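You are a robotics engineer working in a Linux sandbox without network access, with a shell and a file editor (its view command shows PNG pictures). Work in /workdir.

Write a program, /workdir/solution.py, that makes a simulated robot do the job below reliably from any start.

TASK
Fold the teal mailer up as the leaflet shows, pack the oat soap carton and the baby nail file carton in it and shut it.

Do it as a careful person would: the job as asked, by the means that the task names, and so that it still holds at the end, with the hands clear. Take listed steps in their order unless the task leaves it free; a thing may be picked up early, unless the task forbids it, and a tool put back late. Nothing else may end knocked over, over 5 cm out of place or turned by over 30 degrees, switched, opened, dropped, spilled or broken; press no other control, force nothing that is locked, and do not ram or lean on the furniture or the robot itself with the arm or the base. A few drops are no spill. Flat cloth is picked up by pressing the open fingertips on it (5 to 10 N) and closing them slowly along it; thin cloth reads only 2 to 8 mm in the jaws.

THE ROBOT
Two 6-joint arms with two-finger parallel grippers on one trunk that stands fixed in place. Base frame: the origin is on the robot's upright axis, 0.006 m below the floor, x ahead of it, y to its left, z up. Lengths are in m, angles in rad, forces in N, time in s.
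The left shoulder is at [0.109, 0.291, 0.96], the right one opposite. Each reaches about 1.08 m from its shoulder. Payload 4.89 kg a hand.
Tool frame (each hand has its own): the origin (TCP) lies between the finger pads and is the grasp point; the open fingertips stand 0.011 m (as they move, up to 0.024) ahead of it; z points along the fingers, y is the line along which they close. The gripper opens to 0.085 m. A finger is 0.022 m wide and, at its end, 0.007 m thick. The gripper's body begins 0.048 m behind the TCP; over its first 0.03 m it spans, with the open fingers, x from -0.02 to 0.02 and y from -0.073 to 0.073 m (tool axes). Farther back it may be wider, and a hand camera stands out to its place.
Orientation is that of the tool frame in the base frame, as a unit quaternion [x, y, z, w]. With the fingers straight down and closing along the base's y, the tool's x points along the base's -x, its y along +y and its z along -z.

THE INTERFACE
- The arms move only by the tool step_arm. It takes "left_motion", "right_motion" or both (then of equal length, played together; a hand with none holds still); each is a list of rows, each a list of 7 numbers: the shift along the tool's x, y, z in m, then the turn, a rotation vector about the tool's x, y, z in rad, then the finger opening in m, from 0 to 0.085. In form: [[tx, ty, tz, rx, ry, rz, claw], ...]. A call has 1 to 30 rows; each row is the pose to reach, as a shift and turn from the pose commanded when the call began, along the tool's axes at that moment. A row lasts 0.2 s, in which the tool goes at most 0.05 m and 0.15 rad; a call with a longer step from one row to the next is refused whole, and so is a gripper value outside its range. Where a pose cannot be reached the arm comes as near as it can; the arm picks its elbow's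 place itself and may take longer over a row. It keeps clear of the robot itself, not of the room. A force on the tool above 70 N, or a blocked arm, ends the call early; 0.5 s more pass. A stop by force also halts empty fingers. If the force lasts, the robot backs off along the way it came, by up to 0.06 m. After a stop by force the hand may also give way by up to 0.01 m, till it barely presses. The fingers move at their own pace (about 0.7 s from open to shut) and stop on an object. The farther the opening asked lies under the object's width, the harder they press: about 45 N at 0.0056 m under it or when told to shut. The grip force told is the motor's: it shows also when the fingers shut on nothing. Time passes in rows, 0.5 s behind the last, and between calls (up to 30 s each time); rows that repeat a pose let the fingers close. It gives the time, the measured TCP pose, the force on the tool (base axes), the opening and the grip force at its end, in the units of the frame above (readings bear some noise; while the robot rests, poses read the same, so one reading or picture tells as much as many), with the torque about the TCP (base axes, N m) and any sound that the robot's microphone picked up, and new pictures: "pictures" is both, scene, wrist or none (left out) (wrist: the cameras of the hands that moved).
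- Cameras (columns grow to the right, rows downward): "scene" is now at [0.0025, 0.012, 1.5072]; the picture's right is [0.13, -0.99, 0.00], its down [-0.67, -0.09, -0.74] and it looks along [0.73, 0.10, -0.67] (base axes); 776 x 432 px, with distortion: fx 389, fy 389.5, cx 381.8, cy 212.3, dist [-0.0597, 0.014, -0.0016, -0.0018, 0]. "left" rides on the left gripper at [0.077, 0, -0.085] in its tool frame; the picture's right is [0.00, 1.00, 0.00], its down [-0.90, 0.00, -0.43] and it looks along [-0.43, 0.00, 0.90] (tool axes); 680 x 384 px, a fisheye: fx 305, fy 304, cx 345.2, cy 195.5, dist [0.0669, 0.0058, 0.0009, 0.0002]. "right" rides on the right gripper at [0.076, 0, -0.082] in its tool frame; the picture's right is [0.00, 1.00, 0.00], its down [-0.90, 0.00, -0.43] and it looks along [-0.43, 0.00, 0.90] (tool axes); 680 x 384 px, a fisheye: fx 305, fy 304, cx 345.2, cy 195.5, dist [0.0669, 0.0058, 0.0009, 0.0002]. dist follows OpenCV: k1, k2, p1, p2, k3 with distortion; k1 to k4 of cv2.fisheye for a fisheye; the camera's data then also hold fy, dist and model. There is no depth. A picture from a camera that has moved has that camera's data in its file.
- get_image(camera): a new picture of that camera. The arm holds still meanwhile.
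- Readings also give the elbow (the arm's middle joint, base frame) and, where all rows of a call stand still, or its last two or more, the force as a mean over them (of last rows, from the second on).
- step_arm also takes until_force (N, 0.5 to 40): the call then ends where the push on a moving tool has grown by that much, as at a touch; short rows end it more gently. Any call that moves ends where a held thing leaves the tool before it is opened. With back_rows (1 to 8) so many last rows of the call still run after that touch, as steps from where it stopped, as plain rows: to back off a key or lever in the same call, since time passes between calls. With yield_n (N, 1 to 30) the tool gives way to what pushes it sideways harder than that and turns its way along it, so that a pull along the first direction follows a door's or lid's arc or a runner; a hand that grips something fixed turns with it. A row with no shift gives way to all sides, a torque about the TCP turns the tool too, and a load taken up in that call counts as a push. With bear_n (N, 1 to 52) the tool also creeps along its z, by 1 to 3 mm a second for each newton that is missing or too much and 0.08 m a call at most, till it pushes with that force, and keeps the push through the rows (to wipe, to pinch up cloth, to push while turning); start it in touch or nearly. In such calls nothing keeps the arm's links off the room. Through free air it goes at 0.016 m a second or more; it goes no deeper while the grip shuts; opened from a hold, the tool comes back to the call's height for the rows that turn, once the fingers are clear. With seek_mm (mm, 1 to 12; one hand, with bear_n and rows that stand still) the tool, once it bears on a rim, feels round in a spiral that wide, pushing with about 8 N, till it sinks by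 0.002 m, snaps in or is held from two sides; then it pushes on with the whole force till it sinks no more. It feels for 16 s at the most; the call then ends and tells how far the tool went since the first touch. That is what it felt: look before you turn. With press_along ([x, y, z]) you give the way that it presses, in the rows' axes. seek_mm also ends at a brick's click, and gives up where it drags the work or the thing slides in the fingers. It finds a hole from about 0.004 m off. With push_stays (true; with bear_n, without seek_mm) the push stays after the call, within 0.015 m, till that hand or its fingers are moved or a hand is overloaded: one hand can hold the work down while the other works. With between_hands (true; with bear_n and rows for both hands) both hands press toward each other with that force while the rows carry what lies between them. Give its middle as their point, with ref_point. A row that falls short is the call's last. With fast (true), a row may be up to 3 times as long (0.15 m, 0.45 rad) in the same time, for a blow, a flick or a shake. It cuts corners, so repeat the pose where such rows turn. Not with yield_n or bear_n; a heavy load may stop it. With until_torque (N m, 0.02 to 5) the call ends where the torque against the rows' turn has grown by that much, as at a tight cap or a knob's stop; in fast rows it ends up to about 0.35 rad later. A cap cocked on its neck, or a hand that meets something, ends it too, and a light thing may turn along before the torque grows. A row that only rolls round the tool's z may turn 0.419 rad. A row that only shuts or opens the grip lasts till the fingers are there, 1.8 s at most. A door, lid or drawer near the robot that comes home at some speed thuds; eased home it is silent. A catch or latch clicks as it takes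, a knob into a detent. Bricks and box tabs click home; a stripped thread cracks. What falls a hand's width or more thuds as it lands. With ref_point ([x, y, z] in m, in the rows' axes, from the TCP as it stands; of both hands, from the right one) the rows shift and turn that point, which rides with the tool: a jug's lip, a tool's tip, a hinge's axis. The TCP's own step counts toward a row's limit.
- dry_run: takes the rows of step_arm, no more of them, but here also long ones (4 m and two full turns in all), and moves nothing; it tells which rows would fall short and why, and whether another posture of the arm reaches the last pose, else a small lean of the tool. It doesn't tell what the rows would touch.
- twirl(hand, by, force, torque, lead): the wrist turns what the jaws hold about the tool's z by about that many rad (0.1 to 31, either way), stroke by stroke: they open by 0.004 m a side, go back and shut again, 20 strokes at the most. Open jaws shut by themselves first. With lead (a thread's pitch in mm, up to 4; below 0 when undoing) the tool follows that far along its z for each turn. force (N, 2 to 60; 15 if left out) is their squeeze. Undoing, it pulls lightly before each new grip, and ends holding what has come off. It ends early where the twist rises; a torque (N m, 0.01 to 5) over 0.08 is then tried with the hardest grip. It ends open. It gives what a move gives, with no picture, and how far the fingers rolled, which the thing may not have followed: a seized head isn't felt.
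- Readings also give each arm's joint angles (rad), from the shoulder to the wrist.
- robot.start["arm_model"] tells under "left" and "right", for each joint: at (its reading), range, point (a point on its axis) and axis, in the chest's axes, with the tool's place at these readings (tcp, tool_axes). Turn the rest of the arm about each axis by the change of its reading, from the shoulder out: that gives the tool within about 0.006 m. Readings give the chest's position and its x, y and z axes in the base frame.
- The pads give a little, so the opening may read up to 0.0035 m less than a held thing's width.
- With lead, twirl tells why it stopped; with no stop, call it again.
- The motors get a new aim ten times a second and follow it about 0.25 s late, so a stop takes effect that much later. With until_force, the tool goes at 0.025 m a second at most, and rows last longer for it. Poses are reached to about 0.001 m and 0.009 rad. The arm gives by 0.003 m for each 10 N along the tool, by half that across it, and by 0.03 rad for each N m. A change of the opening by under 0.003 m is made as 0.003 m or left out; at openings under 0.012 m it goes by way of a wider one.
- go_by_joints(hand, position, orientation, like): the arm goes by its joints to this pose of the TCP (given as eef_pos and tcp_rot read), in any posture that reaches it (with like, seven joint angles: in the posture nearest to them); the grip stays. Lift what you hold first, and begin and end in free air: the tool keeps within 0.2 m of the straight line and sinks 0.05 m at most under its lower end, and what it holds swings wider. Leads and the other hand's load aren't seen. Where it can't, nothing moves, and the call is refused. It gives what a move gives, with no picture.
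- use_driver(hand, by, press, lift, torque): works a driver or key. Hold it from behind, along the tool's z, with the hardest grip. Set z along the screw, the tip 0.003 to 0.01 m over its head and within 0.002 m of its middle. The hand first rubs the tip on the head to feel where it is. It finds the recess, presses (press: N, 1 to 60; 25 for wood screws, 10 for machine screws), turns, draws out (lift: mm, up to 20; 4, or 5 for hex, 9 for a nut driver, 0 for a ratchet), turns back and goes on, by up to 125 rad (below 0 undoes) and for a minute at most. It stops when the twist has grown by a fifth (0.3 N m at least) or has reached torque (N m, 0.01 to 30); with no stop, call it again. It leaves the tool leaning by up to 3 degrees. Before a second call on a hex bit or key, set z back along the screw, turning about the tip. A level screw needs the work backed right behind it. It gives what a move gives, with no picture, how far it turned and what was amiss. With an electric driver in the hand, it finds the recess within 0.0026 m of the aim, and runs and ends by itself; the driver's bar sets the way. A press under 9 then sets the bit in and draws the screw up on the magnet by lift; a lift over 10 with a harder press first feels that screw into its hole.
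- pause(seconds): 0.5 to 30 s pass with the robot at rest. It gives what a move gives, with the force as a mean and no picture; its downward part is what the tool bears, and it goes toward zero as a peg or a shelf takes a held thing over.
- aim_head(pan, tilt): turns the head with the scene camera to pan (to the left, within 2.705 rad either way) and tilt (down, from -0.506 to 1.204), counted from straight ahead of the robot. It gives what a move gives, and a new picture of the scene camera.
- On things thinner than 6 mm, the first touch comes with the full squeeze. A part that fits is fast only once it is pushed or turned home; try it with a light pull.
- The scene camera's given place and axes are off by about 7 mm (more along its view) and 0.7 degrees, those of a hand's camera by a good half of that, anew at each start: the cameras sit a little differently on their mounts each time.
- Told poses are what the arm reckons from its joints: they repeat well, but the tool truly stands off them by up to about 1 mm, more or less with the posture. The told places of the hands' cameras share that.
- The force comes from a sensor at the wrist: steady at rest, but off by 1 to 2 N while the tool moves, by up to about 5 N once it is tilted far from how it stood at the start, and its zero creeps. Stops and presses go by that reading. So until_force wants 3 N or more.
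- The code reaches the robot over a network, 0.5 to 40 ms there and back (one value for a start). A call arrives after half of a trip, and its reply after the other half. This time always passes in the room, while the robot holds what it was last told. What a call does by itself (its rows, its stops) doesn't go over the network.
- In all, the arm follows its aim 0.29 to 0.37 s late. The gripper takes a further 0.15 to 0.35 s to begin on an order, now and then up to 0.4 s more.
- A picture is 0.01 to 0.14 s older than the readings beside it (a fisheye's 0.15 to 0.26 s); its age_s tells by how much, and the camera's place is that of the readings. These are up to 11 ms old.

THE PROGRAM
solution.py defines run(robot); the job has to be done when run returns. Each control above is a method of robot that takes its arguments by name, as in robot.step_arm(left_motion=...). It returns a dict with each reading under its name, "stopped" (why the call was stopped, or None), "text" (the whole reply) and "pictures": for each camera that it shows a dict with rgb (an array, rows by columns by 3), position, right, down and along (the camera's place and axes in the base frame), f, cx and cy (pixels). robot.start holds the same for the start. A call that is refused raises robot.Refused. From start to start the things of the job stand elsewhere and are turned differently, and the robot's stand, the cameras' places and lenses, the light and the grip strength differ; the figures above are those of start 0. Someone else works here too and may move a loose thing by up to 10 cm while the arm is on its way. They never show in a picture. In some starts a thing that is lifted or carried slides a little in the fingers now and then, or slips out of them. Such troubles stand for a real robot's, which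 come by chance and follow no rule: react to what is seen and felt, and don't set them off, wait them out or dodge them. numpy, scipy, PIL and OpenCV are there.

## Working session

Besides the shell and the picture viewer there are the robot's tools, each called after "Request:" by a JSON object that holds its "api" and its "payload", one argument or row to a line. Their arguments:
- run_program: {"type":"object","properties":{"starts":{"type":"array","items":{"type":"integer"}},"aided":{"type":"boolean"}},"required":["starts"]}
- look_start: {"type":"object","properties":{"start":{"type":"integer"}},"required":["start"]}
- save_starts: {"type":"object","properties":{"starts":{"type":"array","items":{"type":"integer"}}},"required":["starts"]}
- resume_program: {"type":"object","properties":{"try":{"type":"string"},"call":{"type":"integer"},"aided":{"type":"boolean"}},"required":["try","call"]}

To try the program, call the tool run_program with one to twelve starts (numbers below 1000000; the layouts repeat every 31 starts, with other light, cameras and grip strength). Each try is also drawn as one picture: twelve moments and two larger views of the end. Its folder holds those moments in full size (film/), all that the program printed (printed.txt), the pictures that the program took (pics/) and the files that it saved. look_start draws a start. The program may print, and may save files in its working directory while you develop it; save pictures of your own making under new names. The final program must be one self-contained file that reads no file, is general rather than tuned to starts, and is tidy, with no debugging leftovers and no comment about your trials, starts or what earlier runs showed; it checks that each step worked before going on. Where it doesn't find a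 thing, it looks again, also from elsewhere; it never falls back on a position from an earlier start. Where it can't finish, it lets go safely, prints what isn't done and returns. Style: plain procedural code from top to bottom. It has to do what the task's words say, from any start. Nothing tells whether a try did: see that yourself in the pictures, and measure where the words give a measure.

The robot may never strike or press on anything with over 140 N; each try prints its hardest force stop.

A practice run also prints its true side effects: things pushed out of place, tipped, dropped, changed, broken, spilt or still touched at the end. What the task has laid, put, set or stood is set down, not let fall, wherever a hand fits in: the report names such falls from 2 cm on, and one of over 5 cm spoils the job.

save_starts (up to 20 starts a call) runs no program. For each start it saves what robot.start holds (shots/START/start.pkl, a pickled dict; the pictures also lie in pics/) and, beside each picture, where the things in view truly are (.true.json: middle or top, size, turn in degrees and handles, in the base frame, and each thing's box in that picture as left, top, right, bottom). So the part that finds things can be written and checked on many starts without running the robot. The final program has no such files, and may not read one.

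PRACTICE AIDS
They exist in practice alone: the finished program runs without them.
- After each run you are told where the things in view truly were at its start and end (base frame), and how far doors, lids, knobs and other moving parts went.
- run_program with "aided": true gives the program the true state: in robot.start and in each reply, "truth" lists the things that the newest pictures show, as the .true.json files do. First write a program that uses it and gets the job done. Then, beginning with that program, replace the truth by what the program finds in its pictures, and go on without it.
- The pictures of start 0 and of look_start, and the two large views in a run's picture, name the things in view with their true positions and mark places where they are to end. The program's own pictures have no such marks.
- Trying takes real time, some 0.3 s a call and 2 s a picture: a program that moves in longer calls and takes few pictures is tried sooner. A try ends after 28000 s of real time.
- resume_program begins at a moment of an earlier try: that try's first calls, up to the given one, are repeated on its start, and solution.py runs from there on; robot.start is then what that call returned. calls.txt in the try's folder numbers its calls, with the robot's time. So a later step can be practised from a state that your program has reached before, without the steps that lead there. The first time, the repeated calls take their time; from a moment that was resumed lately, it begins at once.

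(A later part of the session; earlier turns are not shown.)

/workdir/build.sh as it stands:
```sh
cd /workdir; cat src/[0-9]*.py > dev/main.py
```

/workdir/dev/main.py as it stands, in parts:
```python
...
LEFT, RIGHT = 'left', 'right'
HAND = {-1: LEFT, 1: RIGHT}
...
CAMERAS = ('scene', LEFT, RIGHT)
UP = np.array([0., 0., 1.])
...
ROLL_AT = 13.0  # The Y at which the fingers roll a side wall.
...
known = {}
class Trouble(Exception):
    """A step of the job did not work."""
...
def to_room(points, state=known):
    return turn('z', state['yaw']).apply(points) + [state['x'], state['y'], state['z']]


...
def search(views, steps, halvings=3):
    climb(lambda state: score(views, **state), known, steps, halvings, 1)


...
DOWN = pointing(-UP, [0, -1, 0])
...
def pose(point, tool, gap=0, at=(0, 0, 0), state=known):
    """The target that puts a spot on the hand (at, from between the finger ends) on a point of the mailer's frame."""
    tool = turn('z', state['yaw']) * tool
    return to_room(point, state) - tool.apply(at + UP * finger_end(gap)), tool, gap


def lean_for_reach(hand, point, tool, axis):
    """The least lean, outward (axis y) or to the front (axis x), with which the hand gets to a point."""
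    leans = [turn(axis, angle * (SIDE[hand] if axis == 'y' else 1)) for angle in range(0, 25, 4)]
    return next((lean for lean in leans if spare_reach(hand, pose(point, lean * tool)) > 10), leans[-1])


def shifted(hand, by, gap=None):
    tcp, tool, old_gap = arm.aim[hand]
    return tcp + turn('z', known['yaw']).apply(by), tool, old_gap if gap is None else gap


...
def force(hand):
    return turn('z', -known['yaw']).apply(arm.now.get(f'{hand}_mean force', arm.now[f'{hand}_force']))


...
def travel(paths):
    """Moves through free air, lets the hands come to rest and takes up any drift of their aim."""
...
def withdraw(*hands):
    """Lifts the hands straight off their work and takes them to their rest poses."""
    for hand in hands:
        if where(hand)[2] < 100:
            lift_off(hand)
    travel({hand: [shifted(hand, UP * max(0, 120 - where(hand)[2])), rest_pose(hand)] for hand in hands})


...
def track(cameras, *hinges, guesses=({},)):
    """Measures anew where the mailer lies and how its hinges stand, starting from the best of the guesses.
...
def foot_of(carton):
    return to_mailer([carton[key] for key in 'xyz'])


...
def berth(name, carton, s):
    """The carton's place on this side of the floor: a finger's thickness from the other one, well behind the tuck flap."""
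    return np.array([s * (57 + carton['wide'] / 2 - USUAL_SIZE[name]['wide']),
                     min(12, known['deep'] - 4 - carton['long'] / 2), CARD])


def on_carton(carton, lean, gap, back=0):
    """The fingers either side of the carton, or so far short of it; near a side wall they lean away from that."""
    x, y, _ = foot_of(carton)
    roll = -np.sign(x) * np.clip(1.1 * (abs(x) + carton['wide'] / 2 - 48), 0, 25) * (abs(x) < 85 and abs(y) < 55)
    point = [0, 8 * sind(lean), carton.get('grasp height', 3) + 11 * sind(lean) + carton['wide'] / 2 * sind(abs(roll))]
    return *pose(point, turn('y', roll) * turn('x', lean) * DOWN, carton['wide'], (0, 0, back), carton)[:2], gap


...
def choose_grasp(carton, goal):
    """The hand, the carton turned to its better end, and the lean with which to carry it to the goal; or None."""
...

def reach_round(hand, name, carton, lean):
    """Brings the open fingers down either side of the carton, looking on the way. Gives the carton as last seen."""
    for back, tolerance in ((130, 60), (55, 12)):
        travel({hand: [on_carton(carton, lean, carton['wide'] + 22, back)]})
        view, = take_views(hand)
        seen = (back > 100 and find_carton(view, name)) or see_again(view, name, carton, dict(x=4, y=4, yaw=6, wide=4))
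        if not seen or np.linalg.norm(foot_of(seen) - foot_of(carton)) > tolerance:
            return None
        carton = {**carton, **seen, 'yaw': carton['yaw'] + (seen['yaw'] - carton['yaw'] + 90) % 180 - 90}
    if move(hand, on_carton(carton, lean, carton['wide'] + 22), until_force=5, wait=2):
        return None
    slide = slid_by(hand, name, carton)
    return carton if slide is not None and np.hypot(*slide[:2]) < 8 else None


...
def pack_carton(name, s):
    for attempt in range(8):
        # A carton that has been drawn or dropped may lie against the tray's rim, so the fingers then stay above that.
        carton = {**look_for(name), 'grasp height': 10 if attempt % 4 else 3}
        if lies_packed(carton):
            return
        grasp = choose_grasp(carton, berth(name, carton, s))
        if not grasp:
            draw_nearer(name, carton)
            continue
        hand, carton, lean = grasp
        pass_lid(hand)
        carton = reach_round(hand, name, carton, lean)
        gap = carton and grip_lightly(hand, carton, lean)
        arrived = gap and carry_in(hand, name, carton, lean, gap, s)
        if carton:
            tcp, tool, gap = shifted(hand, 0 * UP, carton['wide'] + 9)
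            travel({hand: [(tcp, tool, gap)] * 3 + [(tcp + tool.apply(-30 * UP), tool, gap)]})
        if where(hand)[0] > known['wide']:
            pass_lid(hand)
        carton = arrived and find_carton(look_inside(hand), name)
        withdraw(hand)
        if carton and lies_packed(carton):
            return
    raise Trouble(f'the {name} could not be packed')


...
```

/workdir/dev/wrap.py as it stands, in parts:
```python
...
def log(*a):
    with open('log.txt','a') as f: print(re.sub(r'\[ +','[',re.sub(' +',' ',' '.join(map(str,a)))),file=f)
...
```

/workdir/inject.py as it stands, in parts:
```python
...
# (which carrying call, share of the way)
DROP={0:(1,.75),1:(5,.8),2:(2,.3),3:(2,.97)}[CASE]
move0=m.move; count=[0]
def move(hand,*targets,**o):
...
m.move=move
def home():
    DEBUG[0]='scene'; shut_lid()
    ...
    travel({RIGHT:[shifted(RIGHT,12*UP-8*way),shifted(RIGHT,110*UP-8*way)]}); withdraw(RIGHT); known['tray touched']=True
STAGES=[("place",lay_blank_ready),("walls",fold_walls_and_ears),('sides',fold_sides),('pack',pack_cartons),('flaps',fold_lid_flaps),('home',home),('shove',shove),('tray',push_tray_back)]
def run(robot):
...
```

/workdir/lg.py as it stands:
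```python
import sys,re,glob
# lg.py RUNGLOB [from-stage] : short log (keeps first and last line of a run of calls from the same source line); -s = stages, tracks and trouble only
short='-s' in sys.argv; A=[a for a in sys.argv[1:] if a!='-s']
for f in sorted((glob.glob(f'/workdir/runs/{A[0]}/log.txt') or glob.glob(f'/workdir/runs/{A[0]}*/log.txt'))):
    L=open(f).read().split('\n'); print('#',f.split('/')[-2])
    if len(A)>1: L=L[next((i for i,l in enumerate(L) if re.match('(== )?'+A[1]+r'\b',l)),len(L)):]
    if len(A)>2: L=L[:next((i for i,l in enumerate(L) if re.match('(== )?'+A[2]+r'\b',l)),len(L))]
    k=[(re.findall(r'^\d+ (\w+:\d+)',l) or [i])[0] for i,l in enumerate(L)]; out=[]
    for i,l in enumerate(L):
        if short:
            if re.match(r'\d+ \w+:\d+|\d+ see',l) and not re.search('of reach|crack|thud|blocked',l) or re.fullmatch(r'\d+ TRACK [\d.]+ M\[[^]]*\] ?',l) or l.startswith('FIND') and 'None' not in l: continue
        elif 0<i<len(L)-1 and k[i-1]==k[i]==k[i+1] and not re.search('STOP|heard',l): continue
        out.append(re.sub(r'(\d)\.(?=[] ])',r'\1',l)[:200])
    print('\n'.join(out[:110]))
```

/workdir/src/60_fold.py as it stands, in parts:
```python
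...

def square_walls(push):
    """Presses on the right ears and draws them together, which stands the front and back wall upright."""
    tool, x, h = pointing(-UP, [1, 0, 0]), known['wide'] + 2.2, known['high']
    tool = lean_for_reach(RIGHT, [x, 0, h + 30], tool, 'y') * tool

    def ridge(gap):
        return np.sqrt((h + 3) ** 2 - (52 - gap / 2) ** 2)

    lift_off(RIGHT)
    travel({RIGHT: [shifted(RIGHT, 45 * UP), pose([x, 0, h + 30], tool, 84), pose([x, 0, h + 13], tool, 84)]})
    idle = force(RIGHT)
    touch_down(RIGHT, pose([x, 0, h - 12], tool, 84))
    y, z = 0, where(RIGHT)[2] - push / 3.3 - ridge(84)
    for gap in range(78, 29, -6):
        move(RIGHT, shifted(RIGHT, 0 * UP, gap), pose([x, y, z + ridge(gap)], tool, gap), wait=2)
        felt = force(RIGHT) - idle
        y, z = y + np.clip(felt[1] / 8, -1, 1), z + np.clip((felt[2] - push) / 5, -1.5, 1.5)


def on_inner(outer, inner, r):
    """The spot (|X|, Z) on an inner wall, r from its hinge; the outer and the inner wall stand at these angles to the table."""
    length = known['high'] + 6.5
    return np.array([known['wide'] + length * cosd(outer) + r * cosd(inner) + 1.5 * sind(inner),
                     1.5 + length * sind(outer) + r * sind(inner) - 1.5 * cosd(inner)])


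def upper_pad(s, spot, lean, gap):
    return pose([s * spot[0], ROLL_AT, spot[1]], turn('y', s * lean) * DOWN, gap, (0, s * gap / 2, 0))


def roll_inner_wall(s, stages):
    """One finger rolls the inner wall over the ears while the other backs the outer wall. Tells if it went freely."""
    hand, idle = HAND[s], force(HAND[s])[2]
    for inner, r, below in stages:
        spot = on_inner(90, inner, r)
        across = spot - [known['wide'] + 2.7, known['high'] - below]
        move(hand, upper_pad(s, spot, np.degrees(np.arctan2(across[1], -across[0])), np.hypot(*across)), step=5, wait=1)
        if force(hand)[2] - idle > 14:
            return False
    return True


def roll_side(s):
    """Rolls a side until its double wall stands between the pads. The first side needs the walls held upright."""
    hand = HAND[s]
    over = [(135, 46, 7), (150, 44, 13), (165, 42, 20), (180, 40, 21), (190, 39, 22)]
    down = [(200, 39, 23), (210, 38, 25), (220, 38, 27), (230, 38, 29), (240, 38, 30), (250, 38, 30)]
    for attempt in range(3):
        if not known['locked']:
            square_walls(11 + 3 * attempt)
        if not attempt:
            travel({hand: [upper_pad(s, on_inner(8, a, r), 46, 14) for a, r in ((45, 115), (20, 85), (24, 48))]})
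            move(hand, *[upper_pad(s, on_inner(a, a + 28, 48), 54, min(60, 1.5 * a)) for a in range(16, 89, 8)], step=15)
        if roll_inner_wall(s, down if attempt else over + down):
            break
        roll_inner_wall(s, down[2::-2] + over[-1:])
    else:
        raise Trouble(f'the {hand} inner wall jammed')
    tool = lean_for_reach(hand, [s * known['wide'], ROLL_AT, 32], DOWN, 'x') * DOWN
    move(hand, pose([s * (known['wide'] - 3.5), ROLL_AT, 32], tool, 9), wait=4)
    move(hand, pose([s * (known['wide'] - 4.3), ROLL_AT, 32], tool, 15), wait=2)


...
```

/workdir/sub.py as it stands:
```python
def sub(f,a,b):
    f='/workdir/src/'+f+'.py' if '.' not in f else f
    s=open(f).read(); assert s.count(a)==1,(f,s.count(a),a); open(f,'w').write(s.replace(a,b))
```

```bash
cd /workdir && cat > t15.py <<'E'
# squaring table: mailer offset and wall angles at touch / end of squaring / end of roll
import glob,re,sys,numpy as np
for f in sorted(sum([glob.glob(f'runs/{a}*/log.txt') for a in sys.argv[1:]],[])):
    st={'front':0,'back':0,'M':None}; out={}; L=open(f).read().split('\n'); seq=[]
    for l in L:
        for k in ('front','back'):
            r=re.search(rf' {k}=(-?\d+)',l)
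            if r: st[k]=int(r[1])
        r=re.search(r'M\[([^]]*)\]',l)
        if r: st['M']=[float(x) for x in r[1].split()]
        if 'seat_side' in l: break
        if 'square_walls' in l:
            if 'STOP' in l and 'a' not in out: out['a']=dict(st)
            elif 'c' not in out:
                out['b']=dict(st); out['F']=re.search(r'r\[([^]]*)\] F\[([^]]*)\]',l).groups(); seq.append(min(st['front'],st['back']))
        if 'roll_inner' in l: out['c']=dict(st)
    if 'c' in out and 'a' in out:
        print(f.split('/')[1][:14].ljust(14),*[f"y{out[k]['M'][1]:5.1f} {out[k]['front']}/{out[k]['back']} |" for k in 'abc'],seq[-4:],out['F'][0].split()[1:],out['F'][1].split()[1:])
E
python3 t15.py 07 08
```

```text
070_start101   y -1.3 70/64 | y -1.3 92/92 | y -1.8 92/92 | [86, 90, 90, 92] ['-0.1', '51.4'] ['-1.1', '9.3']
070_start103   y -2.1 68/57 | y -1.1 92/90 | y -0.8 92/90 | [80, 84, 88, 90] ['1.2', '50.7'] ['-0.2', '7.2']
070_start106   y -1.5 68/61 | y -1.5 91/92 | y -0.8 91/90 | [85, 90, 90, 91] ['-0.', '50.4'] ['0.1', '9.2']
070_start111   y -1.3 70/64 | y -1.3 91/91 | y -1.1 91/91 | [88, 90, 88, 91] ['-0.2', '49.9'] ['-0.2', '8.8']
070_start120   y  1.2 72/66 | y  1.2 89/89 | y  0.5 89/89 | [86, 89, 89, 89] ['-0.1', '49.8'] ['0.1', '7.']
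070_start121   y -0.3 71/64 | y -0.3 90/89 | y -0.3 90/91 | [84, 88, 89, 89] ['-0.1', '49.3'] ['0.8', '9.']
070_start122   y -0.2 66/56 | y -0.2 92/90 | y -0.0 92/90 | [81, 84, 88, 90] ['0.2', '50.7'] ['-0.3', '8.5']
070_start123   y -2.8 69/63 | y -2.7 92/91 | y -2.6 92/89 | [88, 91, 91, 91] ['-0.3', '47.5'] ['-0.6', '7.4']
070_start124   y -1.6 60/59 | y -1.6 89/91 | y -0.2 90/88 | [82, 85, 89, 89] ['-0.6', '51.3'] ['-0.3', '7.']
070_start129   y -1.1 69/64 | y -1.1 90/90 | y -0.2 90/90 | [86, 89, 90, 90] ['0.7', '48.9'] ['-0.5', '7.5']
071_start103   y -1.3 64/57 | y -0.3 92/92 | y -1.0 92/92 | [83, 87, 90, 92] ['-0.3', '49.8'] ['-0.1', '8.']
071_start122   y -0.2 67/56 | y -0.2 91/90 | y  0.1 91/90 | [81, 84, 86, 90] ['-0.1', '51.'] ['-0.1', '8.']
071_start124   y -2.5 69/62 | y -2.4 92/92 | y -2.3 92/92 | [86, 90, 92, 92] ['0.', '49.5'] ['-0.5', '7.8']
071_start131   y -0.8 72/65 | y -0.8 91/92 | y -0.7 91/92 | [89, 89, 91, 91] ['1.2', '50.4'] ['-1.6', '10.2']
071_start132   y -1.4 69/64 | y -2.4 89/88 | y -1.8 89/88 | [88, 88, 88, 88] ['0.5', '49.1'] ['-0.', '6.9']
071_start137   y -1.0 68/41 | y -2.0 91/41 | y -4.3 91/37 | [41, 41, 41, 41] ['0.6', '49.'] ['1.', '6.3']
071_start151   y  0.1 70/65 | y  0.1 89/90 | y -0.3 89/90 | [87, 87, 87, 89] ['0.3', '49.3'] ['0.9', '8.2']
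071_start152   y -0.7 71/62 | y -0.7 92/92 | y -1.6 92/92 | [86, 88, 92, 92] ['0.6', '50.1'] ['-0.1', '8.6']
071_start3     y -3.6 66/62 | y -3.5 92/92 | y -2.4 92/90 | [87, 87, 92, 92] ['-0.3', '49.7'] ['-0.1', '9.6']
071_start6     y -1.0 70/65 | y -1.0 89/89 | y -1.2 91/89 | [89, 89, 89, 89] ['-0.1', '47.3'] ['-0.9', '8.4']
073_start122   y  0.1 67/61 | y  0.1 91/90 | y  0.5 91/90 | [83, 87, 90, 90] ['-0.3', '50.5'] ['-1.', '9.8']
073_start124   y -2.2 69/62 | y -1.2 92/90 | y -1.0 90/90 | [87, 89, 89, 90] ['-0.2', '52.'] ['-1.1', '9.4']
073_start137   y -0.5 67/58 | y -0.5 91/92 | y -0.8 91/88 | [82, 86, 90, 91] ['0.6', '51.5'] ['-0.1', '7.7']
073_start154   y -0.8 69/62 | y -1.8 90/90 | y -1.8 92/92 | [87, 90, 90, 90] ['-0.6', '47.3'] ['0.2', '7.8']
073_start159   y -0.7 70/64 | y -1.7 90/90 | y -1.4 90/90 | [87, 90, 90, 90] ['-0.3', '49.6'] ['-0.4', '7.3']
073_start164   y -0.2 67/63 | y -0.2 92/92 | y -0.1 92/92 | [88, 88, 92, 92] ['-0.1', '48.9'] ['0.1', '8.8']
073_start166   y -1.9 70/61 | y -1.9 92/91 | y -2.0 92/91 | [86, 89, 89, 91] ['0.6', '49.6'] ['-0.7', '8.3']
073_start172   y -0.4 69/61 | y -0.4 91/89 | y  0.0 91/91 | [84, 87, 89, 89] ['0.3', '49.9'] ['-0.6', '8.6']
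074_start157   y -0.5 72/64 | y -0.5 89/90 | y -0.5 89/90 | [88, 89, 89, 89] ['0.8', '49.7'] ['0.5', '9.3']
074_start160   y  0.2 70/64 | y  0.2 89/90 | y -0.4 89/90 | [88, 88, 89, 89] ['-0.5', '50.5'] ['-1.4', '9.9']
074_start164   y -0.9 67/63 | y -0.9 91/92 | y -0.9 91/92 | [88, 90, 91, 91] ['-0.7', '49.4'] ['0.3', '9.3']
074_start175   y -2.2 66/63 | y -2.4 89/91 | y -2.8 91/91 | [89, 89, 89, 89] ['-0.1', '49.8'] ['0.3', '9.3']
074_start180   y -0.5 71/63 | y -0.5 90/91 | y -0.3 90/91 | [80, 85, 88, 90] ['0.4', '50.2'] ['0.1', '7.3']
074_start186   y  0.4 68/61 | y  0.4 90/89 | y  0.6 90/89 | [85, 89, 89, 89] ['-0.9', '47.4'] ['-0.2', '7.6']
074_start190   y -2.0 70/61 | y -1.8 92/88 | y -1.1 92/88 | [86, 89, 92, 88] ['0.4', '49.3'] ['-0.5', '7.']
074_start194   y -1.3 68/63 | y -1.3 90/90 | y -1.6 90/90 | [87, 90, 90, 90] ['0.', '49.7'] ['-1.', '7.1']
079_start202   y -1.4 70/62 | y -1.4 92/90 | y -0.8 92/92 | [84, 88, 90, 90] ['0.9', '50.'] ['0.2', '9.1']
079_start210   y  0.8 65/58 | y  0.8 90/89 | y  0.9 90/91 | [84, 87, 89, 89] ['0.4', '52.1'] ['-0.', '9.5']
083_start216   y -0.2 71/61 | y -0.2 87/87 | y  0.2 87/87 | [83, 87, 87, 87] ['-0.2', '49.3'] ['0.6', '6.8']
083_start217   y -2.0 69/62 | y -3.0 92/92 | y -1.8 92/92 | [87, 89, 89, 92] ['0.3', '50.2'] ['-0.2', '8.8']
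083_start222   y -1.3 72/62 | y -1.3 91/90 | y -1.7 91/92 | [85, 87, 90, 90] ['0.4', '51.'] ['-0.3', '7.3']
083_start227   y  0.2 69/62 | y  0.2 89/89 | y  0.2 89/89 | [86, 89, 89, 89] ['-0.3', '49.5'] ['-0.5', '7.4']
083_start233   y -2.7 69/62 | y -2.7 90/90 | y -2.4 90/90 | [88, 90, 90, 90] ['-0.3', '48.2'] ['-0.4', '7.5']
083_start241   y -1.3 71/61 | y -1.3 90/89 | y -1.4 90/91 | [85, 89, 89, 89] ['0.4', '49.7'] ['0.6', '10.6']
083_start243   y -0.2 70/63 | y -0.2 89/90 | y -0.7 89/92 | [86, 89, 89, 89] ['0.9', '50.4'] ['0.2', '8.5']
083_start244   y -0.3 72/64 | y -0.3 90/90 | y -1.0 90/90 | [88, 88, 88, 90] ['-0.1', '48.'] ['-0.4', '7.7']
084_start1001  y -0.5 70/63 | y -0.5 90/89 | y -0.5 90/89 | [86, 88, 89, 89] ['-0.', '48.2'] ['-0.', '7.6']
084_start1002  y -1.3 69/61 | y -1.3 92/91 | y -0.4 92/91 | [85, 88, 91, 91] ['0.', '49.'] ['-0.6', '8.8']
084_start1003  y -3.2 72/61 | y -3.2 91/90 | y -2.2 91/90 | [87, 90, 90, 90] ['-0.3', '49.5'] ['-0.4', '7.4']
084_start1004  y -0.6 70/64 | y -0.6 90/88 | y -0.8 90/90 | [88, 88, 88, 88] ['0.2', '49.'] ['-1.2', '10.']
084_start1005  y -0.6 70/63 | y -0.6 90/89 | y -0.3 90/89 | [86, 89, 89, 89] ['0.5', '48.4'] ['-0.2', '7.9']
084_start1006  y -0.2 71/63 | y -0.2 90/88 | y  0.0 90/91 | [88, 88, 88, 88] ['0.5', '48.7'] ['-0.6', '10.9']
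084_start1007  y -3.5 69/64 | y -3.4 92/92 | y -2.1 92/92 | [89, 90, 90, 92] ['-0.7', '49.4'] ['-0.2', '7.4']
084_start1009  y -0.0 68/60 | y -0.0 91/91 | y  0.1 91/91 | [84, 87, 91, 91] ['0.8', '49.7'] ['-0.3', '8.5']
084_start227   y  0.1 70/62 | y  0.1 90/89 | y -0.0 90/89 | [85, 89, 89, 89] ['-0.7', '50.4'] ['-1.1', '8.7']
084_start247   y -3.7 66/61 | y -4.4 91/92 | y -3.4 91/90 | [87, 87, 91, 91] ['-0.3', '50.8'] ['0.7', '8.8']
086_start404   y  0.0 69/64 | y  0.0 89/90 | y -0.2 89/90 | [87, 89, 89, 89] ['-0.4', '47.6'] ['-0.', '7.5']
086_start405   y  0.4 70/62 | y  0.4 88/88 | y  0.4 88/88 | [84, 88, 88, 88] ['0.5', '50.2'] ['-0.8', '7.4']
086_start407   y -3.5 69/62 | y -9.4 73/91 | y -3.3 71/68 | [86, 90, 86, 73] ['1.3', '51.8'] ['1.7', '11.8']
086_start410   y -1.3 68/63 | y -1.3 89/91 | y -1.1 91/91 | [86, 88, 88, 89] ['0.4', '49.4'] ['-0.9', '7.9']
```

```bash
cd /workdir && python3 - <<'E'
from sub import sub
sub('60_fold','''def square_walls(push):
    """Presses on the right ears and draws them together, which stands the front and back wall upright."""
''','''def square_walls(push):
    """Presses on the right ears and draws them together. Tells whether that stood the front and back wall upright."""
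''')
sub('60_fold','''    travel({RIGHT: [shifted(RIGHT, 45 * UP), pose([x, 0, h + 30], tool, 84), pose([x, 0, h + 13], tool, 84)]})
''','''    travel({RIGHT: [shifted(RIGHT, 45 * UP), pose([x, 0, h + 30], tool, 84)]})
    known.update(front=69, back=62)
    track(CAMERAS)
    travel({RIGHT: [pose([x, 0, h + 13], tool, 84)]})
''')
sub('60_fold','''z + np.clip((felt[2] - push) / 5, -1.5, 1.5)
''','''z + np.clip((felt[2] - push) / 5, -1.5, 1.5)
    track(CAMERAS, 'left outer', guesses=[dict(front=front, back=back) for front, back in product((90, 78, 66), repeat=2)])
    return min(known['front'], known['back']) > 82
''')
s=open('src/60_fold.py').read()
a=s.index('def roll_inner_wall'); b=s.index("    tool = lean_for_reach(hand, [s * known['wide'], ROLL_AT, 32]")
s=s[:a]+'''def roll_inner_wall(s):
    """One finger rolls the inner wall over the ears while the other backs the outer wall. If it jams, they back out."""
    hand, bend = HAND[s], max(28, known[f'{HAND[s]} inner'] + 3)
    way_in = [upper_pad(s, on_inner(8, a, r), 46, 14) for a, r in ((45, 115), (20, 85), (24, 48))]
    way = [upper_pad(s, on_inner(a, a + bend, 48), 54, min(60, 1.5 * a)) for a in range(16, 89, 8) if a + bend < 130]
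    travel({hand: way_in})
    move(hand, *way, step=15)
    idle = force(hand)[2]
    for inner, r, below in ((135, 46, 7), (150, 44, 13), (165, 42, 20), (180, 40, 21), (190, 39, 22), (200, 39, 23),
                            (210, 38, 25), (220, 38, 27), (230, 38, 29), (240, 38, 30), (250, 38, 30)):
        spot = on_inner(90, inner, r)
        across = spot - [known['wide'] + 2.7, known['high'] - below]
        way.append(upper_pad(s, spot, np.degrees(np.arctan2(across[1], -across[0])), np.hypot(*across)))
        move(hand, way[-1], step=5, wait=1)
        if force(hand)[2] - idle > 14:
            move(hand, *way[::-1], *way_in[::-1], step=15)
            known.update({f'{hand} outer': 36, f'{hand} inner': 60})
            track(CAMERAS, f'{hand} outer', f'{hand} inner')
            return False
    return True


def roll_side(s):
    """Rolls a side until its double wall stands between the pads. The first side needs the walls held upright."""
    hand = HAND[s]
    if not any((known['locked'] or square_walls(push)) and roll_inner_wall(s) for push in (11, 13, 15, 17)):
        raise Trouble(f'the {hand} inner wall could not be rolled in')
'''+s[b:]
open('src/60_fold.py','w').write(s)
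sub('70_pack','''def reach_round(''','''def push_mailer_aside(by):
    """Slides the mailer to the left by the inside of its wall."""
    x = 16 - known['wide']
    withdraw(RIGHT)
    travel({LEFT: [pose([x + 14, 22, z], DOWN) for z in (120, 45)]})
    move(LEFT, *[pose([x - by + back, 22, 45], DOWN) for back in (0, 10)], step=5)
    known.update(zip('xyz', to_room([-by, 0, 0])))
    withdraw(LEFT)
    track(CAMERAS)


def reach_round(''')
sub('70_pack','''        grasp = choose_grasp(carton, berth(name, carton, s))
''','''        x, y, _ = foot_of(carton)
        if known['wide'] < x < 175 and abs(y) < 100:
            push_mailer_aside(185 - x)
        grasp = choose_grasp(carton, berth(name, carton, s))
''')
E
sh build.sh
python3 - <<'E'
s=open('/workdir/inject.py').read()
s=s.replace("DROP={0:(1,.75),1:(5,.8),2:(2,.3),3:(2,.97)}[CASE]","DROP={0:(99,.75),1:(5,.36),2:(2,.3),3:(2,.97)}[CASE]")
s=s.replace("def home():","""sq0=m.square_walls; tries=[0]
def square(push):
    tries[0]+=1
    if tries[0]==1 and CASE==0:
        log('INJECTED no squaring'); return True
    r=sq0(push); log('SQUARED',r,'%.0f %.0f'%(known['front'],known['back']))
    return r and not (tries[0]==1 and CASE==1)
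m.square_walls=square
def home():""").replace("('shove',shove),","")
open('/workdir/inject.py','w').write(s)
E
cp inject.py solution.py; python3 -c "
for s in [407,410,412,413,414,416]: print(s,s%31,s%4)"
```

```text
407 4 3
410 7 2
412 9 0
413 10 1
414 11 2
416 13 0
```

Request:
{"api": "run_program", "payload": {
  "starts": [407,410,412,413],
  "aided": true
}}

```text
start 407: the program ran to its end; ended at 628 s after 364 calls; force stops 0; side effects: gift box lid is still touched; gift box right dust is still touched; picture: runs/087_start407/film.png
truly, at the start (base frame, m): teal mailer middle [0.656, 0.315, 0.734], turned -77.0 degrees; oat soap carton middle [0.824, -0.005, 0.747], turned -129.0 degrees; teal mailer inside top [0.66, 0.316, 0.736], turned -77.0 degrees; baby nail file carton middle [0.766, -0.076, 0.745], turned -129.0 degrees; teal mailer left front ear middle [0.546, 0.409, 0.734], turned to -0.0 degrees (shut 90.0, open 0.0); teal mailer left outer wall middle [0.629, 0.437, 0.734], turned to 0.0 degrees (shut 90.0, open 0.0); teal mailer left wall top middle [0.621, 0.471, 0.734], turned to -0.0 degrees (shut 90.0, open 0.0); teal mailer front wall middle [0.571, 0.296, 0.734], turned to -0.0 degrees (shut 90.0, open 0.0); teal mailer left inner wall middle [0.614, 0.505, 0.734], turned to -0.0 degrees (shut 90.0, open 0.0); gift tray middle [0.795, -0.041, 0.738], turned -129.0 degrees; teal mailer left back ear middle [0.716, 0.447, 0.734], turned to 0.0 degrees (shut 90.0, open 0.0); teal mailer back wall middle [0.742, 0.335, 0.734], turned to -0.0 degrees (shut 90.0, open 0.0); teal mailer right front ear middle [0.597, 0.184, 0.734], turned to -0.0 degrees (shut 90.0, open 0.0); teal mailer right inner wall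 middle [0.699, 0.126, 0.734], turned to -0.0 degrees (shut 90.0, open 0.0); teal mailer right outer wall middle [0.684, 0.193, 0.734], turned to 0.0 degrees (shut 90.0, open 0.0); teal mailer left lid wing middle [0.804, 0.456, 0.734], turned to 0.0 degrees (shut 90.0, open 0.0)
truly, at the end (base frame, m): teal mailer middle [0.709, 0.304, 0.791], turned -91.0 degrees; teal mailer right lid wing middle [0.708, 0.174, 0.79], turned to -20.6 degrees (shut 90.0, open 0.0); teal mailer lid middle [0.709, 0.261, 0.847], turned to 80.4 degrees (shut 90.0, open 0.0); teal mailer tuck flap middle [0.635, 0.27, 0.838], turned to 52.7 degrees (shut 90.0, open 0.0); teal mailer front wall middle [0.652, 0.287, 0.816], turned to 89.6 degrees (shut 90.0, open 0.0); teal mailer left wall top middle [0.71, 0.337, 0.896], turned to 94.9 degrees (shut 90.0, open 0.0); teal mailer left lid wing middle [0.707, 0.34, 0.88], turned to 88.0 degrees (shut 90.0, open 0.0); teal mailer right outer wall middle [0.707, 0.211, 0.759], turned to 89.5 degrees (shut 90.0, open 0.0); teal mailer left outer wall middle [0.71, 0.359, 0.874], turned to 89.6 degrees (shut 90.0, open 0.0); teal mailer back wall middle [0.765, 0.284, 0.816], turned to 91.2 degrees (shut 90.0, open 0.0); gift tray middle [0.795, -0.041, 0.738], turned -129.0 degrees
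truly, parts that move: teal mailer left front ear turns from 90 (shut) to 0 (open) degrees: -0 at the start, -0 to 144 on the way, 89.5 at the end; teal mailer left outer wall turns from 90 (shut) to 0 (open) degrees: 0 at the start, 0 to 90.5 on the way, 89.6 at the end; teal mailer left wall top turns from 90 (shut) to 0 (open) degrees: -0 at the start, -0.3 to 95.3 on the way, 94.9 at the end; teal mailer front wall turns from 90 (shut) to 0 (open) degrees: -0 at the start, -0 to 127.4 on the way, 89.6 at the end; teal mailer left inner wall turns from 90 (shut) to 0 (open) degrees: -0 at the start, -0 to 138.2 on the way, 85.4 at the end; teal mailer left back ear turns from 90 (shut) to 0 (open) degrees: 0 at the start, 0 to 143.1 on the way, 89.5 at the end; teal mailer back wall turns from 90 (shut) to 0 (open) degrees: -0 at the start, -0 to 131.8 on the way, 91.2 at the end; teal mailer right front ear turns from 90 (shut) to 0 (open) degrees: -0 at the start, -0 to 141.5 on the way, 89.5 at the end

start 410: the program ran to its end; ended at 721 s after 406 calls; force stops 0; side effects: none; picture: runs/087_start410/film.png
truly, at the start (base frame, m): teal mailer middle [0.695, 0.113, 0.744], turned -83.0 degrees; oat soap carton middle [0.799, -0.226, 0.757], turned -106.0 degrees; teal mailer inside top [0.699, 0.114, 0.746], turned -83.0 degrees; baby nail file carton middle [0.772, -0.317, 0.755], turned -106.0 degrees; teal mailer left outer wall middle [0.68, 0.237, 0.744], turned to 0.0 degrees (shut 90.0, open 0.0); teal mailer left wall top middle [0.676, 0.272, 0.744], turned to -0.0 degrees (shut 90.0, open 0.0); teal mailer left inner wall middle [0.672, 0.306, 0.744], turned to -0.0 degrees (shut 90.0, open 0.0); teal mailer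 left front ear middle [0.595, 0.217, 0.744], turned to -0.0 degrees (shut 90.0, open 0.0); teal mailer left back ear middle [0.767, 0.237, 0.744], turned to 0.0 degrees (shut 90.0, open 0.0); teal mailer front wall middle [0.608, 0.103, 0.744], turned to -0.0 degrees (shut 90.0, open 0.0); teal mailer back wall middle [0.782, 0.124, 0.744], turned to -0.0 degrees (shut 90.0, open 0.0); teal mailer left lid wing middle [0.856, 0.238, 0.744], turned to 0.0 degrees (shut 90.0, open 0.0); gift tray middle [0.785, -0.271, 0.747], turned -106.0 degrees; teal mailer lid middle [0.868, 0.134, 0.744], turned to -0.0 degrees (shut 90.0, open 0.0); teal mailer right inner wall middle [0.718, -0.08, 0.744], turned to -0.0 degrees (shut 90.0, open 0.0); teal mailer right outer wall middle [0.71, -0.011, 0.744], turned to 0.0 degrees (shut 90.0, open 0.0)
truly, at the end (base frame, m): teal mailer middle [0.661, 0.175, 0.744], turned -94.0 degrees; teal mailer right wall top middle [0.655, 0.085, 0.807], turned to 91.8 degrees (shut 90.0, open 0.0); teal mailer left wall top middle [0.668, 0.265, 0.807], turned to 93.6 degrees (shut 90.0, open 0.0); teal mailer right outer wall middle [0.655, 0.082, 0.776], turned to 89.6 degrees (shut 90.0, open 0.0); teal mailer left outer wall middle [0.668, 0.269, 0.776], turned to 89.6 degrees (shut 90.0, open 0.0); teal mailer right lid wing middle [0.657, 0.093, 0.782], turned to 87.9 degrees (shut 90.0, open 0.0); teal mailer right inner wall middle [0.655, 0.089, 0.776], turned to 88.6 degrees (shut 90.0, open 0.0); teal mailer left inner wall middle [0.668, 0.262, 0.776], turned to 85.9 degrees (shut 90.0, open 0.0); teal mailer lid middle [0.662, 0.175, 0.805], turned to 91.3 degrees (shut 90.0, open 0.0); teal mailer front wall middle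 [0.605, 0.179, 0.775], turned to 89.3 degrees (shut 90.0, open 0.0); gift tray middle [0.785, -0.271, 0.747], turned -106.0 degrees
truly, parts that move: teal mailer left outer wall turns from 90 (shut) to 0 (open) degrees: 0 at the start, 0 to 90.5 on the way, 89.6 at the end; teal mailer left wall top turns from 90 (shut) to 0 (open) degrees: -0 at the start, -0.2 to 95 on the way, 93.6 at the end; teal mailer left inner wall turns from 90 (shut) to 0 (open) degrees: -0 at the start, -0 to 141.1 on the way, 85.9 at the end; teal mailer left front ear turns from 90 (shut) to 0 (open) degrees: -0 at the start, -0 to 143 on the way, 89.5 at the end; teal mailer left back ear turns from 90 (shut) to 0 (open) degrees: 0 at the start, 0 to 143.2 on the way, 89.5 at the end; teal mailer front wall turns from 90 (shut) to 0 (open) degrees: -0 at the start, -0 to 128.1 on the way, 89.3 at the end; teal mailer back wall turns from 90 (shut) to 0 (open) degrees: -0 at the start, -0 to 130.3 on the way, 91.1 at the end; teal mailer left lid wing turns from 90 (shut) to 0 (open) degrees: 0 at the start, 0 to 94.8 on the way, 88.9 at the end

start 412: the program ran to its end; ended at 295 s after 170 calls; force stops 3, the hardest at 81 N; side effects: gift box is still touched; gift box left side is still touched; gift box left inner is still touched; picture: runs/087_start412/film.png
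truly, at the start (base frame, m): teal mailer middle [0.683, 0.18, 0.744], turned -85.0 degrees; oat soap carton middle [0.685, -0.233, 0.758], turned -19.0 degrees; teal mailer inside top [0.687, 0.18, 0.745], turned -85.0 degrees; baby nail file carton middle [0.779, -0.266, 0.755], turned -19.0 degrees; gift tray middle [0.732, -0.249, 0.747], turned -19.0 degrees; teal mailer left front ear middle [0.587, 0.287, 0.744], turned to -0.0 degrees (shut 90.0, open 0.0); teal mailer left outer wall middle [0.672, 0.304, 0.744], turned to 0.0 degrees (shut 90.0, open 0.0); teal mailer front wall middle [0.595, 0.172, 0.744], turned to -0.0 degrees (shut 90.0, open 0.0); teal mailer left wall top middle [0.67, 0.339, 0.744], turned to -0.0 degrees (shut 90.0, open 0.0); teal mailer left inner wall middle [0.667, 0.373, 0.744], turned to -0.0 degrees (shut 90.0, open 0.0); teal mailer left back ear middle [0.76, 0.301, 0.744], turned to 0.0 degrees (shut 90.0, open 0.0); teal mailer back wall middle [0.771, 0.187, 0.744], turned to -0.0 degrees (shut 90.0, open 0.0); teal mailer right front ear middle [0.606, 0.058, 0.744], turned to -0.0 degrees (shut 90.0, open 0.0); teal mailer right outer wall middle [0.693, 0.055, 0.744], turned to 0.0 degrees (shut 90.0, open 0.0); teal mailer right back ear middle [0.778, 0.072, 0.744], turned to 0.0 degrees (shut 90.0, open 0.0); teal mailer left lid wing middle [0.848, 0.299, 0.744], turned to 0.0 degrees (shut 90.0, open 0.0)
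truly, at the end (base frame, m): teal mailer middle [0.663, 0.183, 0.744], turned -90.0 degrees; teal mailer inside top [0.667, 0.183, 0.745], turned -90.0 degrees; teal mailer left wall top middle [0.663, 0.275, 0.81], turned to 31.1 degrees (shut 90.0, open 0.0); teal mailer left inner wall middle [0.663, 0.254, 0.788], turned to 112.0 degrees (shut 90.0, open 0.0); teal mailer left outer wall middle [0.663, 0.276, 0.776], turned to 89.6 degrees (shut 90.0, open 0.0); teal mailer left front ear middle [0.62, 0.273, 0.781], turned to 89.5 degrees (shut 90.0, open 0.0); teal mailer left back ear middle [0.71, 0.273, 0.782], turned to 89.4 degrees (shut 90.0, open 0.0); teal mailer right front ear middle [0.62, 0.09, 0.781], turned to 82.3 degrees (shut 90.0, open 0.0); teal mailer right back ear middle [0.71, 0.09, 0.782], turned to 83.2 degrees (shut 90.0, open 0.0); teal mailer front wall middle [0.596, 0.183, 0.773], turned to 70.6 degrees (shut 90.0, open 0.0); teal mailer right outer wall middle [0.663, 0.058, 0.744], turned to 0.3 degrees (shut 90.0, open 0.0); teal mailer back wall middle [0.733, 0.183, 0.773], turned to 65.4 degrees (shut 90.0, open 0.0); teal mailer right wall top middle [0.663, 0.023, 0.744], turned to -0.0 degrees (shut 90.0, open 0.0); teal mailer left lid wing middle [0.788, 0.286, 0.839], turned to 26.5 degrees (shut 90.0, open 0.0); teal mailer right inner wall middle [0.663, -0.011, 0.744], turned to -0.0 degrees (shut 90.0, open 0.0); teal mailer lid middle [0.793, 0.183, 0.83], turned to -34.2 degrees (shut 90.0, open 0.0)
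truly, parts that move: teal mailer left front ear turns from 90 (shut) to 0 (open) degrees: -0 at the start, -0 to 144.7 on the way, 89.5 at the end; teal mailer left outer wall turns from 90 (shut) to 0 (open) degrees: 0 at the start, 0 to 90 on the way, 89.6 at the end; teal mailer front wall turns from 90 (shut) to 0 (open) degrees: -0 at the start, -0 to 127.2 on the way, 70.6 at the end; teal mailer left wall top turns from 90 (shut) to 0 (open) degrees: -0 at the start, -0.3 to 31.5 on the way, 31.1 at the end; teal mailer left inner wall turns from 90 (shut) to 0 (open) degrees: -0 at the start, -0 to 120.2 on the way, 112 at the end; teal mailer left back ear turns from 90 (shut) to 0 (open) degrees: 0 at the start, 0 to 144.9 on the way, 89.4 at the end; teal mailer back wall turns from 90 (shut) to 0 (open) degrees: -0 at the start, -0 to 133.1 on the way, 65.4 at the end; teal mailer right front ear turns from 90 (shut) to 0 (open) degrees: -0 at the start, -0 to 142.4 on the way, 82.3 at the end

start 413: the program ran to its end; ended at 695 s after 408 calls; force stops 0; side effects: none; picture: runs/087_start413/film.png
truly, at the start (base frame, m): teal mailer middle [0.776, 0.308, 0.744], turned -67.0 degrees; oat soap carton middle [0.872, -0.063, 0.756], turned -90.0 degrees; teal mailer inside top [0.78, 0.31, 0.746], turned -67.0 degrees; baby nail file carton middle [0.871, -0.167, 0.755], turned -90.0 degrees; gift tray middle [0.871, -0.115, 0.747], turned -90.0 degrees; teal mailer left front ear middle [0.651, 0.379, 0.744], turned to -0.0 degrees (shut 90.0, open 0.0); teal mailer front wall middle [0.696, 0.273, 0.744], turned to -0.0 degrees (shut 90.0, open 0.0); teal mailer left outer wall middle [0.726, 0.423, 0.744],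 turned to 0.0 degrees (shut 90.0, open 0.0); teal mailer left wall top middle [0.712, 0.455, 0.744], turned to -0.0 degrees (shut 90.0, open 0.0); teal mailer left inner wall middle [0.699, 0.486, 0.744], turned to -0.0 degrees (shut 90.0, open 0.0); teal mailer right front ear middle [0.742, 0.168, 0.744], turned to -0.0 degrees (shut 90.0, open 0.0); teal mailer left back ear middle [0.81, 0.448, 0.744], turned to 0.0 degrees (shut 90.0, open 0.0); teal mailer back wall middle [0.857, 0.343, 0.744], turned to -0.0 degrees (shut 90.0, open 0.0); teal mailer right inner wall middle [0.853, 0.13, 0.744], turned to -0.0 degrees (shut 90.0, open 0.0)
truly, at the end (base frame, m): teal mailer middle [0.772, 0.252, 0.744], turned -94.0 degrees; oat soap carton middle [0.783, 0.219, 0.756], turned -94.0 degrees; teal mailer inside top [0.776, 0.252, 0.746], turned -94.0 degrees; baby nail file carton middle [0.781, 0.289, 0.754], turned -93.0 degrees; teal mailer left lid wing middle [0.864, 0.35, 0.856], turned to 21.4 degrees (shut 90.0, open 0.0); teal mailer left wall top middle [0.778, 0.342, 0.807], turned to 93.6 degrees (shut 90.0, open 0.0); teal mailer tuck flap middle [0.915, 0.243, 0.914], turned to 0.1 degrees (shut 90.0, open 0.0); teal mailer lid middle [0.863, 0.246, 0.85], turned to -38.2 degrees (shut 90.0, open 0.0); teal mailer left outer wall middle [0.778, 0.345, 0.776], turned to 89.6 degrees (shut 90.0, open 0.0); teal mailer left inner wall middle [0.777, 0.338, 0.776], turned to 85.8 degrees (shut 90.0, open 0.0); teal mailer right wall top middle [0.766, 0.162, 0.807], turned to 91.8 degrees (shut 90.0, open 0.0); teal mailer right front ear middle [0.734, 0.164, 0.775], turned to 89.5 degrees (shut 90.0, open 0.0); teal mailer right outer wall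 middle [0.766, 0.159, 0.776], turned to 89.6 degrees (shut 90.0, open 0.0); teal mailer right inner wall middle [0.766, 0.166, 0.776], turned to 87.5 degrees (shut 90.0, open 0.0); teal mailer right lid wing middle [0.856, 0.141, 0.85], turned to 0.3 degrees (shut 90.0, open 0.0); teal mailer back wall middle [0.828, 0.248, 0.776], turned to 89.4 degrees (shut 90.0, open 0.0)
truly, parts that move: teal mailer left front ear turns from 90 (shut) to 0 (open) degrees: -0 at the start, -0 to 144.5 on the way, 89.5 at the end; teal mailer front wall turns from 90 (shut) to 0 (open) degrees: -0 at the start, -0 to 127.1 on the way, 89.4 at the end; teal mailer left outer wall turns from 90 (shut) to 0 (open) degrees: 0 at the start, 0 to 90.5 on the way, 89.6 at the end; teal mailer left wall top turns from 90 (shut) to 0 (open) degrees: -0 at the start, -0.3 to 94.9 on the way, 93.6 at the end; teal mailer left inner wall turns from 90 (shut) to 0 (open) degrees: -0 at the start, -0 to 140.8 on the way, 85.8 at the end; teal mailer right front ear turns from 90 (shut) to 0 (open) degrees: -0 at the start, -0 to 141.4 on the way, 89.5 at the end; teal mailer left back ear turns from 90 (shut) to 0 (open) degrees: 0 at the start, 0 to 144.1 on the way, 89.5 at the end; teal mailer back wall turns from 90 (shut) to 0 (open) degrees: -0 at the start, -0 to 133.9 on the way, 89.4 at the end
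```

```bash
cd /workdir; python3 t15.py 087; grep -h "SQUARED" runs/087*/log.txt; grep -h -B1 "SQUARED" runs/087*/log.txt | grep TRACK; grep "INJECT\|FIND" runs/087_start407/log.txt | tail -9; python3 lg.py 087_start407 flaps | cut -c1-190
```

```text
087_start407   y  0.0 67/62 | y  0.3 90/91 | y -0.3 90/91 | [84, 89, 90, 90] ['1.3', '49.4'] ['0.1', '8.3']
087_start410   y -0.4 68/62 | y -0.4 91/89 | y -0.2 91/89 | [86, 89, 89, 89] ['0.6', '46.9'] ['-0.', '8.8']
087_start413   y -0.5 70/63 | y -0.7 91/90 | y -0.3 91/90 | [90, 90, 90, 90] ['0.6', '47.1'] ['-1.3', '11.9']
SQUARED True 92 92
SQUARED True 93 90
SQUARED True 92 90
SQUARED False 93 68
SQUARED True 92 93
158 TRACK 0.02 M[0.6 -1. 0.1 -0.2 0. ]
158 TRACK 0.01 M[0.6 -0.4 -0.8 -0.1 0. ]
158 TRACK 0.02 M[0.4 -0.8 0.7 -0.2 0. ]
177 TRACK 0.02 M[1.3 -0.4 0.7 -0.2 0. ]
196 TRACK 0.01 M[1.1 -1.2 0.7 0.2 0. ] lw 34/28
FIND right baby [352.7 70.8] w42.5 [-0.1 -0.7 0.3 -0.5 -2.2]
INJECTED DROP [-32.2 -0.3 75.9]
FIND right baby None None None
FIND right baby [-32.9 1.4] w43.5 [2.7 2.4 2.2 0.5 -5.5]
FIND right baby [-31.8 -3.5] w40.2 [-2. 0.6 1.7 -2.8 3. ]
FIND left baby [-31.6 -2.2] w43.8 [-0.7 0.6 -0.4 0.8 -0.5]
FIND right oat [288.2 140.2] w44.2 [2.1 0.5 0.4 -2.8 -1. ]
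FIND right oat [289.4 138.1] w46.8 [0.2 -1. 0.2 -0.2 -1.8]
FIND right oat [30.3 13.9] w49.8 [1.8 0.4 0.5 2.8 0.5]
# 087_start407
== flaps @320 t=551 real=1248
323 TRACK 0.03 M[0.2 -1 0.1 -0.2 0 ]
324 pinch_wing:1374 l[-147.1 105.4 176.2] F[-0.3 -2.7 1 ] g64.4/0.0 
326 TRACK 0.04 M[0.1 -1.9 0.1 -0.2 0 ]
327 pinch_wing:1376 l[-108.1 84.6 122.6] F[-0.9 -2.8 3 ] g2.8/34.6 M[0.2 -0.9 0.1 -0.2 0 ] file[-32.2 -1.3 11.6 2.8 0 ] lw=27
328 swing_lid:1398 l[-108.2 42.9 127.7] F[0 -0.2 3.4] g3.2/34.9 M[0.6 2.1 0.1 0.8 0 ] soap[31.8 14.8 13.6 0.8 0 ] lid=-2
329 pinch_wing:1374 r[153.6 42.1 181.8] F[0.7 1 -0.4] g64.4/0.1 
331 TRACK 0.05 M[2 -1.6 0.1 0.1 0 ]
332 pinch_wing:1376 r[111.3 51.4 126.4] F[-0.4 0.5 -0.2] g3.2/33.9 M[2.3 0.4 0.1 1.1 0 ] rw=12
333 let_wing_go:1389 l[-173.4 29.1 161.2] F[-0 -1.1 -0.1] g14.0/0.0 M[-5.7 13.8 0.1 -7.9 0 ] soap[26.8 20.8 13.6 -7.9 0 ] file[-37.6 16.7 11.6 -5.9 0 ] rw=4
334 fold_tuck_flap:1411 l[57.1 90.7 217.8] F[-0.2 -0.8 -0 ] g0.0/32.5 M[-6.3 15.9 0.1 -9.9 0 ] file[-39.1 20 11.6 -6.9 0 ]
335 fold_tuck_flap:1412 l[57.2 10.5 172.3] F[-0.7 1.6 5.4] g0.0/31.6 M[2.5 1.3 0.1 1.1 0 ] soap[33.5 11.7 13.6 0.1 0 ] file[-30.5 -2.6 11.6 3.1 0 ] rw=12 tuck=96
336 fold_tuck_flap:1413 l[-169.8 29.5 245.4] F[-0.6 -1.4 0.2] g64.8/0.1 M[-6.2 16.9 0.1 -9.9 0 ] soap[25.8 21 13.6 -9.9 0 ] file[-39.3 19 11.6 -7.9 0 ] rw=2 tuck=54
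338 TRACK 0.06 M[-1 -1.2 0.1 -0.2 0 ]
339 pinch_wing:1374 l[-147.3 21.3 180.8] F[0.2 -1.1 0.1] g64.8/0.3 M[-2 -0.2 0.1 -1.2 0 ]
341 TRACK 0.06 M[-1.2 -1.2 0.1 -0.4 0 ]
342 pinch_wing:1376 l[-107.5 43.3 126.3] F[0.1 -2 0.6] g3.2/34.9 M[-1.2 -0.2 0.1 -0.4 0 ]
343 swing_lid:1398 l[-79.5 38.7 130.2] F[0.6 1.6 4.9] g2.8/35.2 r[80.4 39.4 130.5] F[-0 0.7 5.3] g3.2/34.1 M[-0.2 -0.2 0.1 -0.4 0 ] rw=94 lw=94 lid=-10
345 swing_lid:1398 l[-78.8 -2.5 98.1] F[-1.2 1.6 3.7] g2.8/34.2 r[80.7 -2 98.2] F[0.4 1.5 6 ] g3.2/34.5 M[0.6 1.7 0.1 -0.4 0 ] soap[32.4 10.6 13.6 -0.4 0 ] file[-32.3 -3.2 11.6 2.6 0 ] lid=3
== home @345 t=603 real=1443
346 let_wing_go:1389 l[-120 -44.3 110.4] F[-0.4 2.4 0.6] g14.0/0.1 M[0.6 2.7 0.1 -0.4 0 ] lw=87
347 take_lid_in_fork:1457 l[-199.8 -80 180.6] F[-0.1 -2.7 0.6] g83.6/0.1 
349 TRACK 0.06 M[-0.5 -0.4 0.1 0.1 0 ]
350 take_lid_in_fork:1460 l[0.2 -5.8 166.2] F[-0.7 -2.2 1.3] g56.8/0.0 
351 take_lid_in_fork:1461 l[9.9 -13.2 140.7] F[-2.3 -1.5 4.4] g56.8/1.1 M[-0.4 -2.4 0.1 1.1 0 ] tuck=70
352 let_wing_go:1389 r[119.7 -46.1 110.7] F[-2.2 1.4 0.3] g14.4/1.9 M[36.7 -4.1 0.1 -10.9 0 ] soap[67.6 -1 13.6 -9.9 0 ] file[-0.4 -2.4 11.6 -7.9 0 ] rw=86
353 pin_mailer:1468 r[156.1 2 129.9] F[-4.8 -0.3 26 ] g5.6/37.0 M[34 -13.2 0.1 7.1 0 ] soap[63.5 0.9 13.6 7.1 0 ] file[-0.7 -21.5 12.6 10.1 0 ] tuck=92 rw=18 lid=29 lw=84
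354 pin_mailer:1468 r[161.2 1.4 118 ] F[-2.1 -3.4 44.5] g6.4/37.9 M[26.5 0.5 8.1 5.1 5 ] soap[65.1 13.9 18.6 6.1 5 ] file[1 -12.4 21.6 8.1 5 ] tuck=78 rw=14 lid=41 lw=88 rt=96 ri=84
355 see M[26.5 1.5 8.1 5.1 5 ]
356 see M[26.5 1.5 8.1 4.1 5 ]
357 see M[-1.8 1.6 13.1 3.9 8 ] soap[37.5 13.3 20.6 5.9 8 ] file[-26.9 -12.1 28.6 6.9 8 ] tuck=74 rw=10 lid=45
357 TRACK 0.14 M[-2.3 3.5 13.1 2.9 8 ] front 97/90 back 85/91 lid 68/45 rw 94/10
358 hold_down:623 r[102.8 -4.7 53.6] F[0.2 0.3 2.6] g0.0/30.0 M[-48.6 28.2 57.1 -0.1 38 ] soap[7.9 39.1 30.6 -0.1 38 ] file[-29.3 23.2 56.6 -0.1 38 ] rw=-24 lid=85 tuck=53
359 hold_down:623 r[99.2 0.1 73.1] F[0.4 0.8 0.8] g0.0/29.5 STOP stopped in row 3 (right hand): the held thing left the tool M[-59.7 28.6 48.1 -0.1 31 ] soap[-1.1 39.6 27.6 -0.1 31 ] file[-4
360 hold_down:623 r[99.1 0 74 ] F[0.7 0.8 -0.2] g0.0/29.7 M[-60.7 28.6 47.1 -0.1 31 ]
361 hold_down:624 r[99 0.1 57.1] F[-1.1 0.6 2.3] g0.0/29.6 M[-57.6 26.7 57.1 1.9 38 ] soap[-2.1 39.6 30.6 1.9 38 ] file[-38.3 22.7 56.6 1.9 38 ] rw=-21 lid=80
FAILED home Trouble('the fingers felt nothing under them')
```

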